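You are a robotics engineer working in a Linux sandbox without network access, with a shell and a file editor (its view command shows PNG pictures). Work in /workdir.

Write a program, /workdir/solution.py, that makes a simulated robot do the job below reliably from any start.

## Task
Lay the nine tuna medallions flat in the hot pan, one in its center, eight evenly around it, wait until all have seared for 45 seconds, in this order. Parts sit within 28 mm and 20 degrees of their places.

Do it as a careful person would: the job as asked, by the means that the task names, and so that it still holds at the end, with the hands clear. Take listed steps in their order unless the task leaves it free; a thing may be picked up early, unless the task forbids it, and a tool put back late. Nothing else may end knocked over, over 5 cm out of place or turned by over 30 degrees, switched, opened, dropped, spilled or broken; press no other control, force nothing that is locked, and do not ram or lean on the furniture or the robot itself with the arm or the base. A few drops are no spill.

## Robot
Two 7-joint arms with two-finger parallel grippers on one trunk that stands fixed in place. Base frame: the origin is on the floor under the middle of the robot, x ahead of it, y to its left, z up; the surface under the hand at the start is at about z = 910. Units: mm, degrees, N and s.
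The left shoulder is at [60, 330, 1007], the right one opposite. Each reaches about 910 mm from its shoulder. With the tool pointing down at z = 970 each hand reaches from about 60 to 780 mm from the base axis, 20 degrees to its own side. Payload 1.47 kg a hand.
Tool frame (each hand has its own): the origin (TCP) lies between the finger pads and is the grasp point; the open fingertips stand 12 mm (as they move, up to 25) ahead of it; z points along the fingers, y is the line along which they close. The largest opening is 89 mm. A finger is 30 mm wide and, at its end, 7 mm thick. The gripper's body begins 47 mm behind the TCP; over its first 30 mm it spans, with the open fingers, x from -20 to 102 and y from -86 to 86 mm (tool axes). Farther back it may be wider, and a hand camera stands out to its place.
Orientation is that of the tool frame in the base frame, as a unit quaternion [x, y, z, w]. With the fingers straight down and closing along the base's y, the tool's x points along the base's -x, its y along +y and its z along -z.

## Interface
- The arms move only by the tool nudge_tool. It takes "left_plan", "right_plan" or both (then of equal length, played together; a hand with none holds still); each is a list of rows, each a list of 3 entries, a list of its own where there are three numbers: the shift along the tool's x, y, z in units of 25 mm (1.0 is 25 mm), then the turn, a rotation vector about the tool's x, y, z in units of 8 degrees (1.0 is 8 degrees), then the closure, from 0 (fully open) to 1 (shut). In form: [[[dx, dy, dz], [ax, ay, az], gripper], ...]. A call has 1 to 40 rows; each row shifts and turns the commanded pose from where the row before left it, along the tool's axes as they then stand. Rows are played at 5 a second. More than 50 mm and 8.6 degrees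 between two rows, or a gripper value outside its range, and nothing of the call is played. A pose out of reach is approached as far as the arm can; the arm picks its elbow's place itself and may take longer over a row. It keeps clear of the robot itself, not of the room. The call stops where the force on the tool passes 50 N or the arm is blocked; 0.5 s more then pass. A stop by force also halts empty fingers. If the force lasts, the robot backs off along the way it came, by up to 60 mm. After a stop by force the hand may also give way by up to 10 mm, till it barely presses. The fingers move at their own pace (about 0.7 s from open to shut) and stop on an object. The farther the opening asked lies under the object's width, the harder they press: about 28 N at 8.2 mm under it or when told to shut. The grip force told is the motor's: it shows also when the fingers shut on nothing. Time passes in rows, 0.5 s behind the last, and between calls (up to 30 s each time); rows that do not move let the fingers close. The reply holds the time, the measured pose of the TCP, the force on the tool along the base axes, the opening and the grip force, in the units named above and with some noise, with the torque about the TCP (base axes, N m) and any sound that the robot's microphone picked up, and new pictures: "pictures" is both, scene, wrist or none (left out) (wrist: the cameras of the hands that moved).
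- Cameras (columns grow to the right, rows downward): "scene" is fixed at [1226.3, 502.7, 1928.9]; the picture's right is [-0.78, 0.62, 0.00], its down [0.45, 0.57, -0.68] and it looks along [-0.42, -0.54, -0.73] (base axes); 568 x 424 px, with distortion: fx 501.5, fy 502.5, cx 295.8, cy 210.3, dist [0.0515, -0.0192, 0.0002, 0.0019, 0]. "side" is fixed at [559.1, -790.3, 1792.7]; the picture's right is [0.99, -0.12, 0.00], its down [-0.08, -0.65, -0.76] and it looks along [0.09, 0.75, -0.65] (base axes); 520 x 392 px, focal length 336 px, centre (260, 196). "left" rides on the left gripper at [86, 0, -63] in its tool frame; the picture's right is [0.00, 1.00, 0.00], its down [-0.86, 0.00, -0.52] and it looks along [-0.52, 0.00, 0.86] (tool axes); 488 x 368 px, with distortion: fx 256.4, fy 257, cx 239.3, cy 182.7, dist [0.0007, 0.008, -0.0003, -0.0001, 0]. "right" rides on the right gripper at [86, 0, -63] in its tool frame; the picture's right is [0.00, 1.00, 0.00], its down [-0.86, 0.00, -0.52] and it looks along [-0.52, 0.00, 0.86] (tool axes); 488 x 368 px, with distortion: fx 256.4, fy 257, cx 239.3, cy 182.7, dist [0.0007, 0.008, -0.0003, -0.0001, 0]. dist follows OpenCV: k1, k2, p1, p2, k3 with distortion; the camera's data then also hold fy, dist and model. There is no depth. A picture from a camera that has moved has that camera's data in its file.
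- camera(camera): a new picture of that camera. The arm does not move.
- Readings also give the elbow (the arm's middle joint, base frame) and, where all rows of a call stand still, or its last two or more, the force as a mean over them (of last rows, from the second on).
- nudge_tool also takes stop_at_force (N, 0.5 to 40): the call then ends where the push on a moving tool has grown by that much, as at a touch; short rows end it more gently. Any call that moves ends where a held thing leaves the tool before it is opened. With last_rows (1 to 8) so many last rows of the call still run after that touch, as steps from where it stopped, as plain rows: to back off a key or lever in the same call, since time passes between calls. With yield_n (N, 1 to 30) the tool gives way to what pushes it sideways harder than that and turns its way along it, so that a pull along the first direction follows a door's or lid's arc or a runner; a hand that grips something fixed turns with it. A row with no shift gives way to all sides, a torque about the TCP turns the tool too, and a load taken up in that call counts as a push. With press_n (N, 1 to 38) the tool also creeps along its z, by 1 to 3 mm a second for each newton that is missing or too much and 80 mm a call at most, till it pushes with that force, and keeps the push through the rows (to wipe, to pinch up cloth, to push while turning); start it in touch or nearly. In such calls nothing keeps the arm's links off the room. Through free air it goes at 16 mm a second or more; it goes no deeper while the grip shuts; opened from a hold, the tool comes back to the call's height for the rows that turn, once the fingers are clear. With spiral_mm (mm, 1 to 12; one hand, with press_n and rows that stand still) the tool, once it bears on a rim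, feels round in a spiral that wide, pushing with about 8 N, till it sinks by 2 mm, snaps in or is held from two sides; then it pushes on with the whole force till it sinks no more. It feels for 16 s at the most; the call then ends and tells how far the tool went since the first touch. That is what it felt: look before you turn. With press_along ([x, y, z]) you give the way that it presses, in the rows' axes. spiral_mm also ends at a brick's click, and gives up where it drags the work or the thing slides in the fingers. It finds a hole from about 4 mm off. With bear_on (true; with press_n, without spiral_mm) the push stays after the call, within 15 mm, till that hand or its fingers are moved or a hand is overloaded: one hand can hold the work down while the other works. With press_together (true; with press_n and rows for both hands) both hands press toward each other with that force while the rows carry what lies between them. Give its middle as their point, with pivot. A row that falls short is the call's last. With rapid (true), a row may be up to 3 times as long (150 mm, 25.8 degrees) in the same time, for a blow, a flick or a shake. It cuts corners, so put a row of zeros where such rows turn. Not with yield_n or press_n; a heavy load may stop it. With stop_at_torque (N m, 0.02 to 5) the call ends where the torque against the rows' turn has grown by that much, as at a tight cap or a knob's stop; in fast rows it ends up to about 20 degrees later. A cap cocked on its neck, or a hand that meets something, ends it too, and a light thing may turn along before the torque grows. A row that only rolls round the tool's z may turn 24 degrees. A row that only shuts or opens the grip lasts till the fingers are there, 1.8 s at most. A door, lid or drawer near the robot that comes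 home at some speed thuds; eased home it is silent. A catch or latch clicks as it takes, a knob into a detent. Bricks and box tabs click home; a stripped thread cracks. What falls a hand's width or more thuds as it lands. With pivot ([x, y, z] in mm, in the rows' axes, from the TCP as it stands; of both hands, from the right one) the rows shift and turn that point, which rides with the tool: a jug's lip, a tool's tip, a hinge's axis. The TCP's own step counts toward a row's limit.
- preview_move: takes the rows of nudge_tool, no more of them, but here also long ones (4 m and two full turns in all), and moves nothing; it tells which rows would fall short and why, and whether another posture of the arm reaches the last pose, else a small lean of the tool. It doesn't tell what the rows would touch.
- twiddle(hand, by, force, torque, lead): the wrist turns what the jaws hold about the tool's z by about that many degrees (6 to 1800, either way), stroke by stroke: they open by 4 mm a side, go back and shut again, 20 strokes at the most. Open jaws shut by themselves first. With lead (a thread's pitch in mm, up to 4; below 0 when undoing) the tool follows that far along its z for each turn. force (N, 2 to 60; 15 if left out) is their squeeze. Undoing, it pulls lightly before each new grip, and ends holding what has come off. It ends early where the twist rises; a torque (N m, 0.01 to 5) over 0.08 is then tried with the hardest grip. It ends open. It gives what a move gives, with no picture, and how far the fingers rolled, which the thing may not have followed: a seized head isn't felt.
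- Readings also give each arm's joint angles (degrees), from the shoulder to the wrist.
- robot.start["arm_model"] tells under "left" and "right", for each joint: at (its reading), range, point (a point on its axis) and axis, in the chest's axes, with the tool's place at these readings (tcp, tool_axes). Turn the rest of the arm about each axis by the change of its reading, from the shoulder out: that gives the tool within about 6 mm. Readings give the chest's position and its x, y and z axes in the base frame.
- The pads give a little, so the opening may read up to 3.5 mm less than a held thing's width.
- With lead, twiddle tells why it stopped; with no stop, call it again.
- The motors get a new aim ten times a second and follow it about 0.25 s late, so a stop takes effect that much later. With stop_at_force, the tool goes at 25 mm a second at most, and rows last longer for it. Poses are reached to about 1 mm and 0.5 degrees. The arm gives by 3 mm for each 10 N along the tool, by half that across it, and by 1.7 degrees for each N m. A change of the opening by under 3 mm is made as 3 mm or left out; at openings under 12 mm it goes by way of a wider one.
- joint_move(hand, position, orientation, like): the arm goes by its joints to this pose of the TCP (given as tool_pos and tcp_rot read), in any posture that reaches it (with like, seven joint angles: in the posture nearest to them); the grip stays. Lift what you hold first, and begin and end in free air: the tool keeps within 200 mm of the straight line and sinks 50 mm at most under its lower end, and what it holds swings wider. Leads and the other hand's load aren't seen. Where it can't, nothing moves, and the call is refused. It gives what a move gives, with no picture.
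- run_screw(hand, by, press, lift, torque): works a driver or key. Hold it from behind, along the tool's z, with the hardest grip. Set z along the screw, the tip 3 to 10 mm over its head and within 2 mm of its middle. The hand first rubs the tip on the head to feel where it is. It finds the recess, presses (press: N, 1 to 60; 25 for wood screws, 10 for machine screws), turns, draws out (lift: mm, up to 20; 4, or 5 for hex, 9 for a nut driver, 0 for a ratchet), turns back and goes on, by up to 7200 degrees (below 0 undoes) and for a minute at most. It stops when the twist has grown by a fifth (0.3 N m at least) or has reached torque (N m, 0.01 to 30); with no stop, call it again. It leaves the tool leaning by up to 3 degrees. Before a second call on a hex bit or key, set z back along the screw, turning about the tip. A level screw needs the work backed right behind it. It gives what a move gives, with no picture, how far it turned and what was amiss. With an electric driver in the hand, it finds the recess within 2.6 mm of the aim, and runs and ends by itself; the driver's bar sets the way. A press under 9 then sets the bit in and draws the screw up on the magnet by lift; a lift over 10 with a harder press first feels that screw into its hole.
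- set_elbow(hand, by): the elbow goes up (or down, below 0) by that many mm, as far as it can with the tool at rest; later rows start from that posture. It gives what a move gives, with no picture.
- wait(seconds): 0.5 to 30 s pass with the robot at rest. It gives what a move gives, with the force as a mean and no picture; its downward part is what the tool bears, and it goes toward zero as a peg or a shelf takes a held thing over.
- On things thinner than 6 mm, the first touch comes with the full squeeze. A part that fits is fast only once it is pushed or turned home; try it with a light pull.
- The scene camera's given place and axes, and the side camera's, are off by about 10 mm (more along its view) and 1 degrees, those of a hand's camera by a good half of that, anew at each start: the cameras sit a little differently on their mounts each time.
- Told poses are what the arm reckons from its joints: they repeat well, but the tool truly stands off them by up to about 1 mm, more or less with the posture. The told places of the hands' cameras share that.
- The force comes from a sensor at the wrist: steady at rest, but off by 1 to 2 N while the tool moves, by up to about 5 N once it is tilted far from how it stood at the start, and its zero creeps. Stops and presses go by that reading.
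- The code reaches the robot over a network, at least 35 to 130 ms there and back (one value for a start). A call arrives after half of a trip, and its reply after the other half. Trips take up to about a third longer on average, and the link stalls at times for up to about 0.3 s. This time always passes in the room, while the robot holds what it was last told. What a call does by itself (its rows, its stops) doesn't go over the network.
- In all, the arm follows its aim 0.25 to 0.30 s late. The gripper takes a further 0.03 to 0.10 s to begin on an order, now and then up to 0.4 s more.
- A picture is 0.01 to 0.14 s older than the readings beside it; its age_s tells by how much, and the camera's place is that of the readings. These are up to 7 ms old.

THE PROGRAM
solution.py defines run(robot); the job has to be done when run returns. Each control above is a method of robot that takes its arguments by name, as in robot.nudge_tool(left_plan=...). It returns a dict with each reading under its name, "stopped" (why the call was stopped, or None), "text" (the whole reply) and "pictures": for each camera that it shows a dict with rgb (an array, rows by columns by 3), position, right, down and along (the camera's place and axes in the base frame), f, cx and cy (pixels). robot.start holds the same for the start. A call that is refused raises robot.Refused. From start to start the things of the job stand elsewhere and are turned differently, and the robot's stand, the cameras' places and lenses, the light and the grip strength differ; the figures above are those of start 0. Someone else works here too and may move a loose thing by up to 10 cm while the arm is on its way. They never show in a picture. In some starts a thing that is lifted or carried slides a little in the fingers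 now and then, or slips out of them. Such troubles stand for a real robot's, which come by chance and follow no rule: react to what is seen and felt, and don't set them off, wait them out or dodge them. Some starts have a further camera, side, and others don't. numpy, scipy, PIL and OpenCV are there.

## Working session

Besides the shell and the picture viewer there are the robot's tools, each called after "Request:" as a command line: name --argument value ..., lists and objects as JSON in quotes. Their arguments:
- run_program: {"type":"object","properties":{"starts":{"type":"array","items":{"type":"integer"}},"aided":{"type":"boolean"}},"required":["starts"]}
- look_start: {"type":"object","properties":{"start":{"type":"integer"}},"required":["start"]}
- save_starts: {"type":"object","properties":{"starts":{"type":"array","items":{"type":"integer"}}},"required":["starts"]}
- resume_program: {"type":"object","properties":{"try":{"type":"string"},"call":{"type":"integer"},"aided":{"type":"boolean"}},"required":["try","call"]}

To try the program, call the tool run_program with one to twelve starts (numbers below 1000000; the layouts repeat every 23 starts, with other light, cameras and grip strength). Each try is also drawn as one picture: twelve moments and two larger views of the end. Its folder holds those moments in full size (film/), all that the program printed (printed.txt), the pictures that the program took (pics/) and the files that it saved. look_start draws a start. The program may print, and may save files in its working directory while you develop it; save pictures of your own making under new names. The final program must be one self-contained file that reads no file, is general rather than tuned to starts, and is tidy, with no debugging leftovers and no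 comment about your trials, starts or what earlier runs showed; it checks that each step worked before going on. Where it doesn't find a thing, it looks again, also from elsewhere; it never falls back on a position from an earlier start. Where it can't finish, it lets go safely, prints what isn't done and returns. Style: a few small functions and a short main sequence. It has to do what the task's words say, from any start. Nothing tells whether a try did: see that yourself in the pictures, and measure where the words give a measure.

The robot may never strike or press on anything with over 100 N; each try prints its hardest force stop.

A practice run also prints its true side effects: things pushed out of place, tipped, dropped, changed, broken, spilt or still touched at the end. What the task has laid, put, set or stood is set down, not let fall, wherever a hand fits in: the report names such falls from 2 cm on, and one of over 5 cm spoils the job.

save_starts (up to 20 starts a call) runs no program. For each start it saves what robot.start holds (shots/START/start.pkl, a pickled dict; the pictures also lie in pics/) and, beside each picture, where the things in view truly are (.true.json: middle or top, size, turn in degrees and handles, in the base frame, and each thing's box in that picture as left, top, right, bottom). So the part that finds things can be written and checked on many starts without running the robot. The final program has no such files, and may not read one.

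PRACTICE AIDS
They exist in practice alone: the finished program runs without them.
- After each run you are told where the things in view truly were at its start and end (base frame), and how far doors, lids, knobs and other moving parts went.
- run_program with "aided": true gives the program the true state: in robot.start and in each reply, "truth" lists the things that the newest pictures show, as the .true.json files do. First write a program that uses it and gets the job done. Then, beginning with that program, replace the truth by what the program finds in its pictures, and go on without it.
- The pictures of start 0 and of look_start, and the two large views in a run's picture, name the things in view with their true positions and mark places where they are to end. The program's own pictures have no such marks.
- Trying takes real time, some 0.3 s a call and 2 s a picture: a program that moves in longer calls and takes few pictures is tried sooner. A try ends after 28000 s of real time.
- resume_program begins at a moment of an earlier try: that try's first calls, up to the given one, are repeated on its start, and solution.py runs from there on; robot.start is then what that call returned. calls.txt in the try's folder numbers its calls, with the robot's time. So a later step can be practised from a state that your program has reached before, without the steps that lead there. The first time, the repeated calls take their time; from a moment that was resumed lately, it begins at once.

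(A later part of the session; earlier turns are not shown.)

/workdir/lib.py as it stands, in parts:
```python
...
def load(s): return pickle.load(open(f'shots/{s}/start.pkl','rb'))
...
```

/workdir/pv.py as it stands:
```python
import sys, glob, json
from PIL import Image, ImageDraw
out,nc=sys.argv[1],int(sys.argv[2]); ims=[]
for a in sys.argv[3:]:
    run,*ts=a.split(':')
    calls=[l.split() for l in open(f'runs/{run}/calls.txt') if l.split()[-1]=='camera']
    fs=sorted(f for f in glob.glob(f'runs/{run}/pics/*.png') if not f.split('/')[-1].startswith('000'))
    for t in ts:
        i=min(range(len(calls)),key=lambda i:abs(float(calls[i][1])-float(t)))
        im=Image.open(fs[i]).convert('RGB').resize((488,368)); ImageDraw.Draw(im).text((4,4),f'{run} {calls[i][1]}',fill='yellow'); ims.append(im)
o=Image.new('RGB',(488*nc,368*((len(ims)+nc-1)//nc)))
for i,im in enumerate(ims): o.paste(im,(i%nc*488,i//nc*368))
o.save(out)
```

```bash
cd /workdir && python - <<'E'
import glob,json,os,numpy as np
pans={112:(865,-54),113:(865,-4),114:(865,-104),115:(865,-4),116:(865,96),117:(865,-4),118:(865,96),119:(865,-4),120:(865,-4),121:(865,96),122:(865,-4),123:(704,265)}
for s in range(112,124):
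    fs=sorted(f for f in glob.glob(f'runs/024_start{s}/pics/*.json') if 'true' not in f and not os.path.basename(f).startswith('000'))
    calls=[l.split() for l in open(f'runs/024_start{s}/calls.txt') if l.split()[-1]=='camera']
    out=[]
    for f,c in zip(fs,calls):
        j=json.load(open(f)); p=np.array(j['position']); a=np.array(j['along']); d=np.array(j['down']); r=np.array(j['right'])
        z=.856*a-.517*d; x=-.517*a-.856*d
        tcp=p-86*x+63*z
        v=-0.37*x+0.93*z; t=p+v*(925-p[2])/v[2]
        where='P' if np.hypot(*(t[:2]-pans[s]))<200 else 'T'
        if where=='T' and tcp[2]<965: where='G'
        out.append(f"{where}{float(c[1]):.0f}")
    print(s,'grips',sum(o[0]=='G' for o in out),' '.join(out))
E
```

```text
112 grips 9 T10 T12 T14 T22 T23 T25 P28 P30 T35 G38 P44 P52 T57 G61 P66 P75 P84 T88 G92 P97 P105 P116 T120 G124 T129 P137 T141 G145 T151 P159 T162 G166 P171 P179 T183 G186 P192 P194 P203 T207 G211 P217 P226 T230 G233 P238 P247 P249 P252 P253
113 grips 9 T10 T12 T14 T22 T24 T25 P28 P30 T37 G40 P45 P46 P58 T61 G66 P71 P80 P92 T101 G104 P111 P120 P131 T134 G138 P144 P154 T157 G162 P167 P169 P178 T182 G186 P191 P193 P204 T213 G216 P222 P231 T234 G239 P245 P253 T257 G261 P267 P269 P280 P282 P283 P285
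114 grips 9 T10 T12 T14 T22 T24 T26 P30 P31 T36 G40 P45 P54 T58 G61 T67 P75 P86 T89 G93 T99 P108 T112 G116 P123 P132 T136 G140 P146 P156 T159 G163 P169 P178 T182 G186 P192 P201 T204 G208 P214 P224 T228 G231 P238 P249 P251 P253 P255
115 grips 10 T10 T12 T14 T22 T24 T26 P29 P31 T38 G41 P47 P56 T59 G63 P69 P80 P90 T99 G102 P109 P111 P123 P135 T139 G142 P148 P149 P160 T163 G167 P172 P174 P185 T190 G193 P200 P201 P212 T220 G224 P230 P238 T242 G245 T260 T261 T263 T271 G276 P287 P296 T299 G303 P307 P316 P317 P319 P321
116 grips 9 T11 T12 T14 T22 T24 T26 P29 P30 T35 G39 P45 P55 T59 G62 P69 P79 P90 T93 G98 T104 P112 T115 G118 T124 P126 P136 T139 G143 P148 P158 T162 G166 P172 P173 P183 T186 G190 P195 P203 T207 G210 P216 P226 T229 G233 P238 P246 P248 P250 P251
117 grips 9 T11 T14 T16 T24 T26 T28 P31 P34 T40 G43 P49 P52 P62 T65 G69 P75 P85 P96 T105 G108 P116 P117 P129 P142 T146 G150 P156 P158 P169 T173 G176 P182 P190 T194 G198 P203 P212 T220 G224 P229 P231 P244 T248 G252 P258 P267 T272 G275 P281 P289 P291 P293 P295
118 grips 10 T11 T13 T14 T24 T25 T27 P30 P33 T39 G42 P49 P59 T63 G66 P72 P82 P92 T96 G100 T106 P116 T121 G124 P130 P139 T142 G146 P152 P162 T165 G169 P176 P184 T188 G192 P198 P207 T210 G215 T224 T226 T228 T231 T233 T235 T237 G241 P246 P249 P259 T263 G266 P274 P275 P286 P288 P290 P292
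119 grips 9 T10 T12 T14 T22 T24 T26 P29 P30 T36 G40 P46 P57 T60 G65 P70 P80 P94 T102 G105 P111 P121 P134 T138 G141 P148 P150 P161 T165 G169 P176 P186 T194 G198 P205 P208 P219 T223 G227 P233 P235 P246 T249 G253 P259 P267 T272 G276 P282 P292 P293 P296 P298
120 grips 9 T11 T13 T14 T23 T25 T26 P30 P32 T38 G42 P48 P56 T60 G64 P70 P81 P92 T100 G103 P109 P111 P122 P133 T136 G140 P145 P147 P158 T163 G166 P172 P183 T187 G190 P197 P207 T215 G218 P224 P226 P236 T240 G243 P249 P251 P263 T267 G272 P278 P287 P289 P290 P293
121 grips 9 T11 T13 T15 T23 T25 T27 P30 P31 T37 G40 P46 P48 P59 T63 G67 P73 P81 P93 T98 G101 T108 P119 T122 G127 P133 P136 P147 T150 G154 T159 P169 T172 G177 P182 P184 P194 T198 G202 P208 P210 P221 T224 G228 P234 P243 T247 G250 P256 P259 P269 P271 P274 P276
122 grips 10 T10 T12 T14 T22 T24 T25 P29 P31 T37 G40 P46 P55 T60 G63 P69 P78 P89 T97 G100 P109 P111 P122 P134 T137 G141 P147 P148 P160 T163 G167 T175 T177 T179 T182 G186 P192 P194 P204 T207 G211 P217 P219 P229 T237 G240 P246 P254 T258 G261 P267 P269 P278 T281 G285 P291 P301 P302 P305 P307
123 grips 9 T10 T11 T13 T21 T22 T24 P28 P30 T37 G41 P46 P54 T59 G62 P68 P78 T82 T91 T92 T94 T98 T100 T102 T106 G109 P115 P122 T133 G137 P143 P152 T157 G160 P166 P176 T180 G184 P191 P201 T206 G210 P215 P224 T227 G230 P236 P244 T248 G253 P258 P266 P268 P270 P272
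```

```bash
cd /workdir && python pv.py /tmp/retry_a.png 3 024_start115:242:245:263 024_start118:210:215:228 024_start122:163:167:179 024_start123:59:82:94 && for s in 115:238:265 118:207:240 122:160:183; do IFS=: read a b c <<<$s; echo == $a; awk -v b=$b -v c=$c '$2>=b&&$2<=c' runs/024_start$a/calls.txt | tr '\n' ';'; echo; done
```

```text
== 115
135 238.2 s nudge_tool;136 238.3 s camera;137 242.1 s nudge_tool;138 242.1 s camera;139 245.3 s nudge_tool;140 245.4 s camera;141 247.4 s nudge_tool;142 248.4 s nudge_tool;143 249.4 s nudge_tool;144 250.8 s nudge_tool;145 251.5 s nudge_tool;146 255.6 s nudge_tool;147 259.4 s nudge_tool;148 259.5 s camera;149 261.1 s nudge_tool;150 261.1 s camera;151 262.8 s nudge_tool;152 262.9 s camera;
== 118
115 207.3 s nudge_tool;116 207.4 s camera;117 210.4 s nudge_tool;118 210.5 s camera;119 214.6 s nudge_tool;120 214.7 s camera;121 215.8 s nudge_tool;122 216.9 s nudge_tool;123 217.9 s nudge_tool;124 219.0 s nudge_tool;125 220.0 s nudge_tool;126 221.1 s nudge_tool;127 222.3 s nudge_tool;128 223.9 s nudge_tool;129 224.0 s camera;130 225.7 s nudge_tool;131 225.8 s camera;132 227.7 s nudge_tool;133 227.8 s camera;134 230.9 s nudge_tool;135 231.0 s camera;136 232.7 s nudge_tool;137 232.8 s camera;138 234.5 s nudge_tool;139 234.6 s camera;140 237.3 s nudge_tool;141 237.4 s camera;
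== 122
93 162.7 s nudge_tool;94 162.7 s camera;95 166.8 s nudge_tool;96 166.8 s camera;97 167.8 s nudge_tool;98 168.8 s nudge_tool;99 169.8 s nudge_tool;100 170.8 s nudge_tool;101 171.8 s nudge_tool;102 172.8 s nudge_tool;103 173.8 s nudge_tool;104 175.1 s nudge_tool;105 175.2 s camera;106 176.8 s nudge_tool;107 176.8 s camera;108 178.6 s nudge_tool;109 178.6 s camera;110 182.3 s nudge_tool;111 182.3 s camera;
```

View /tmp/retry_a.png

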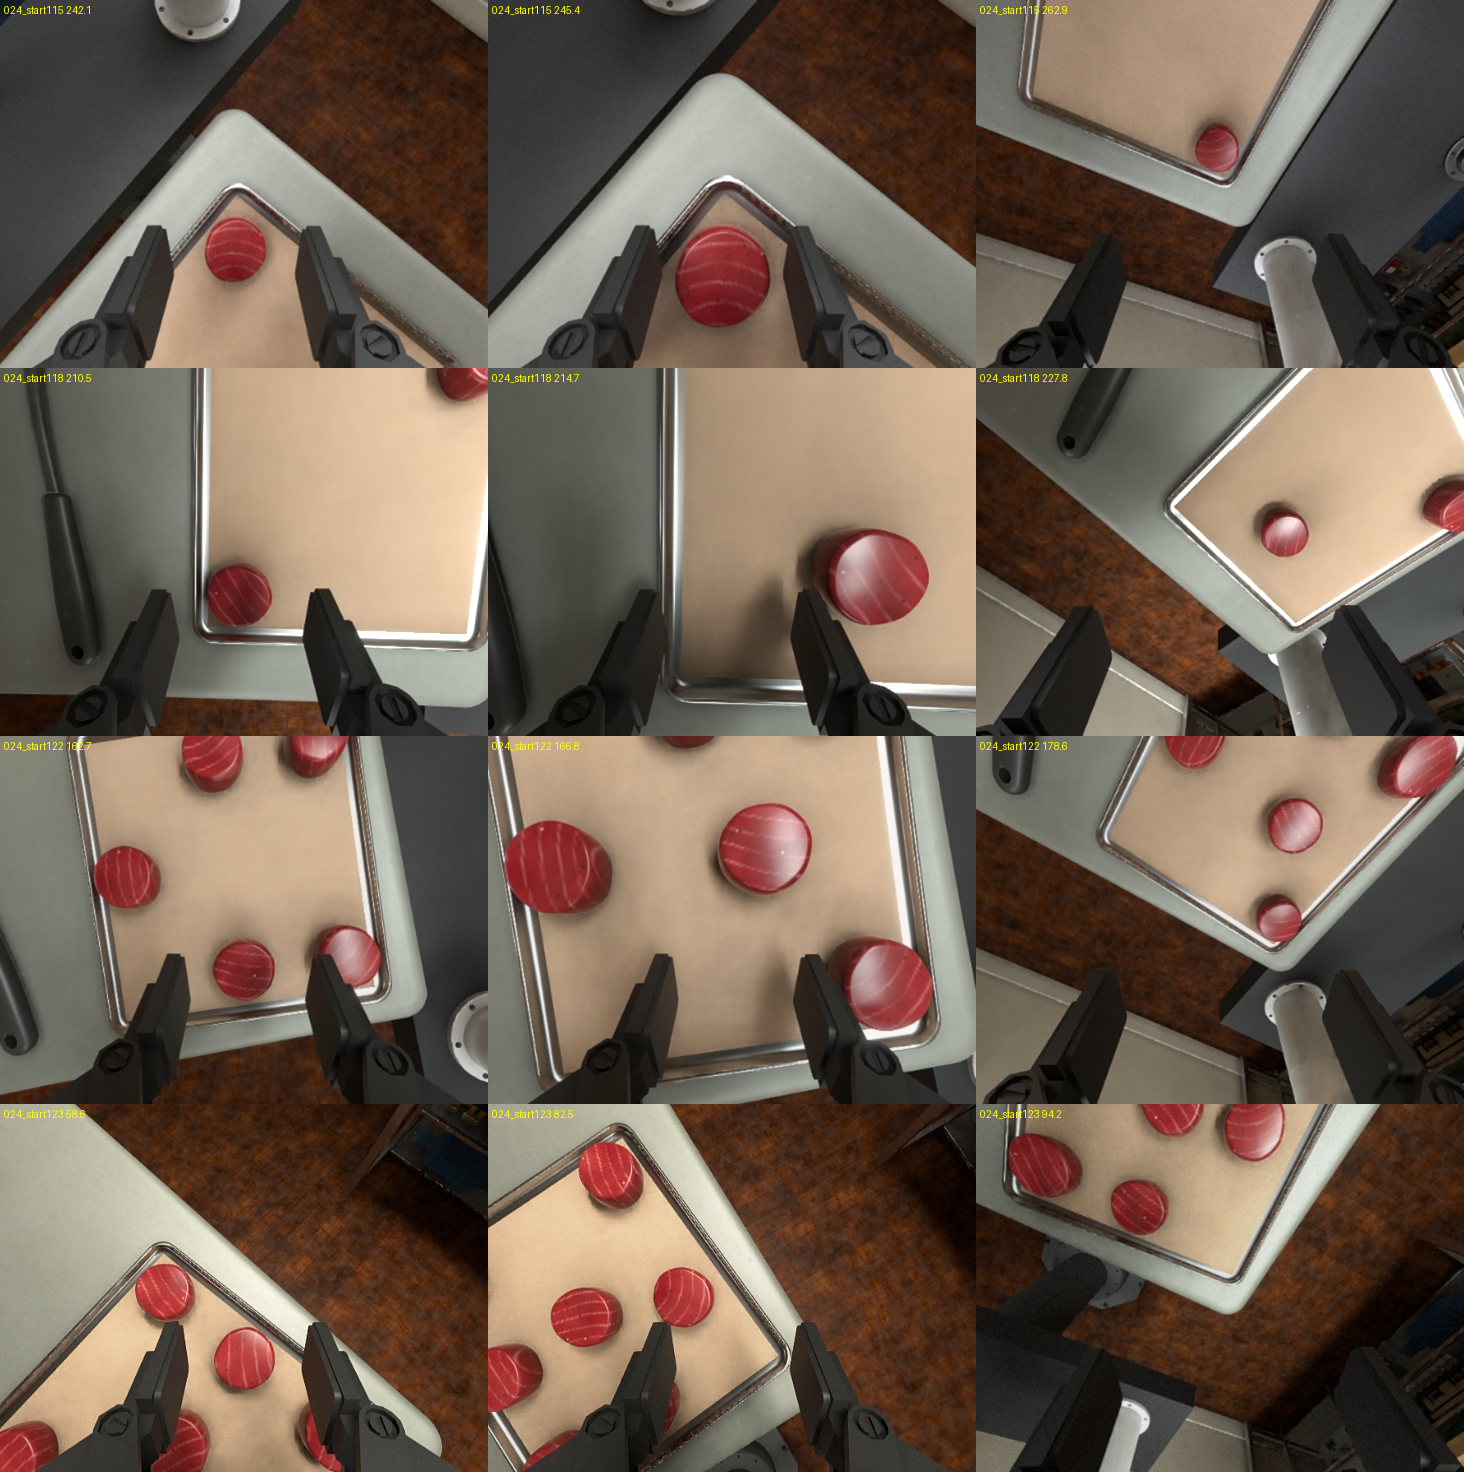

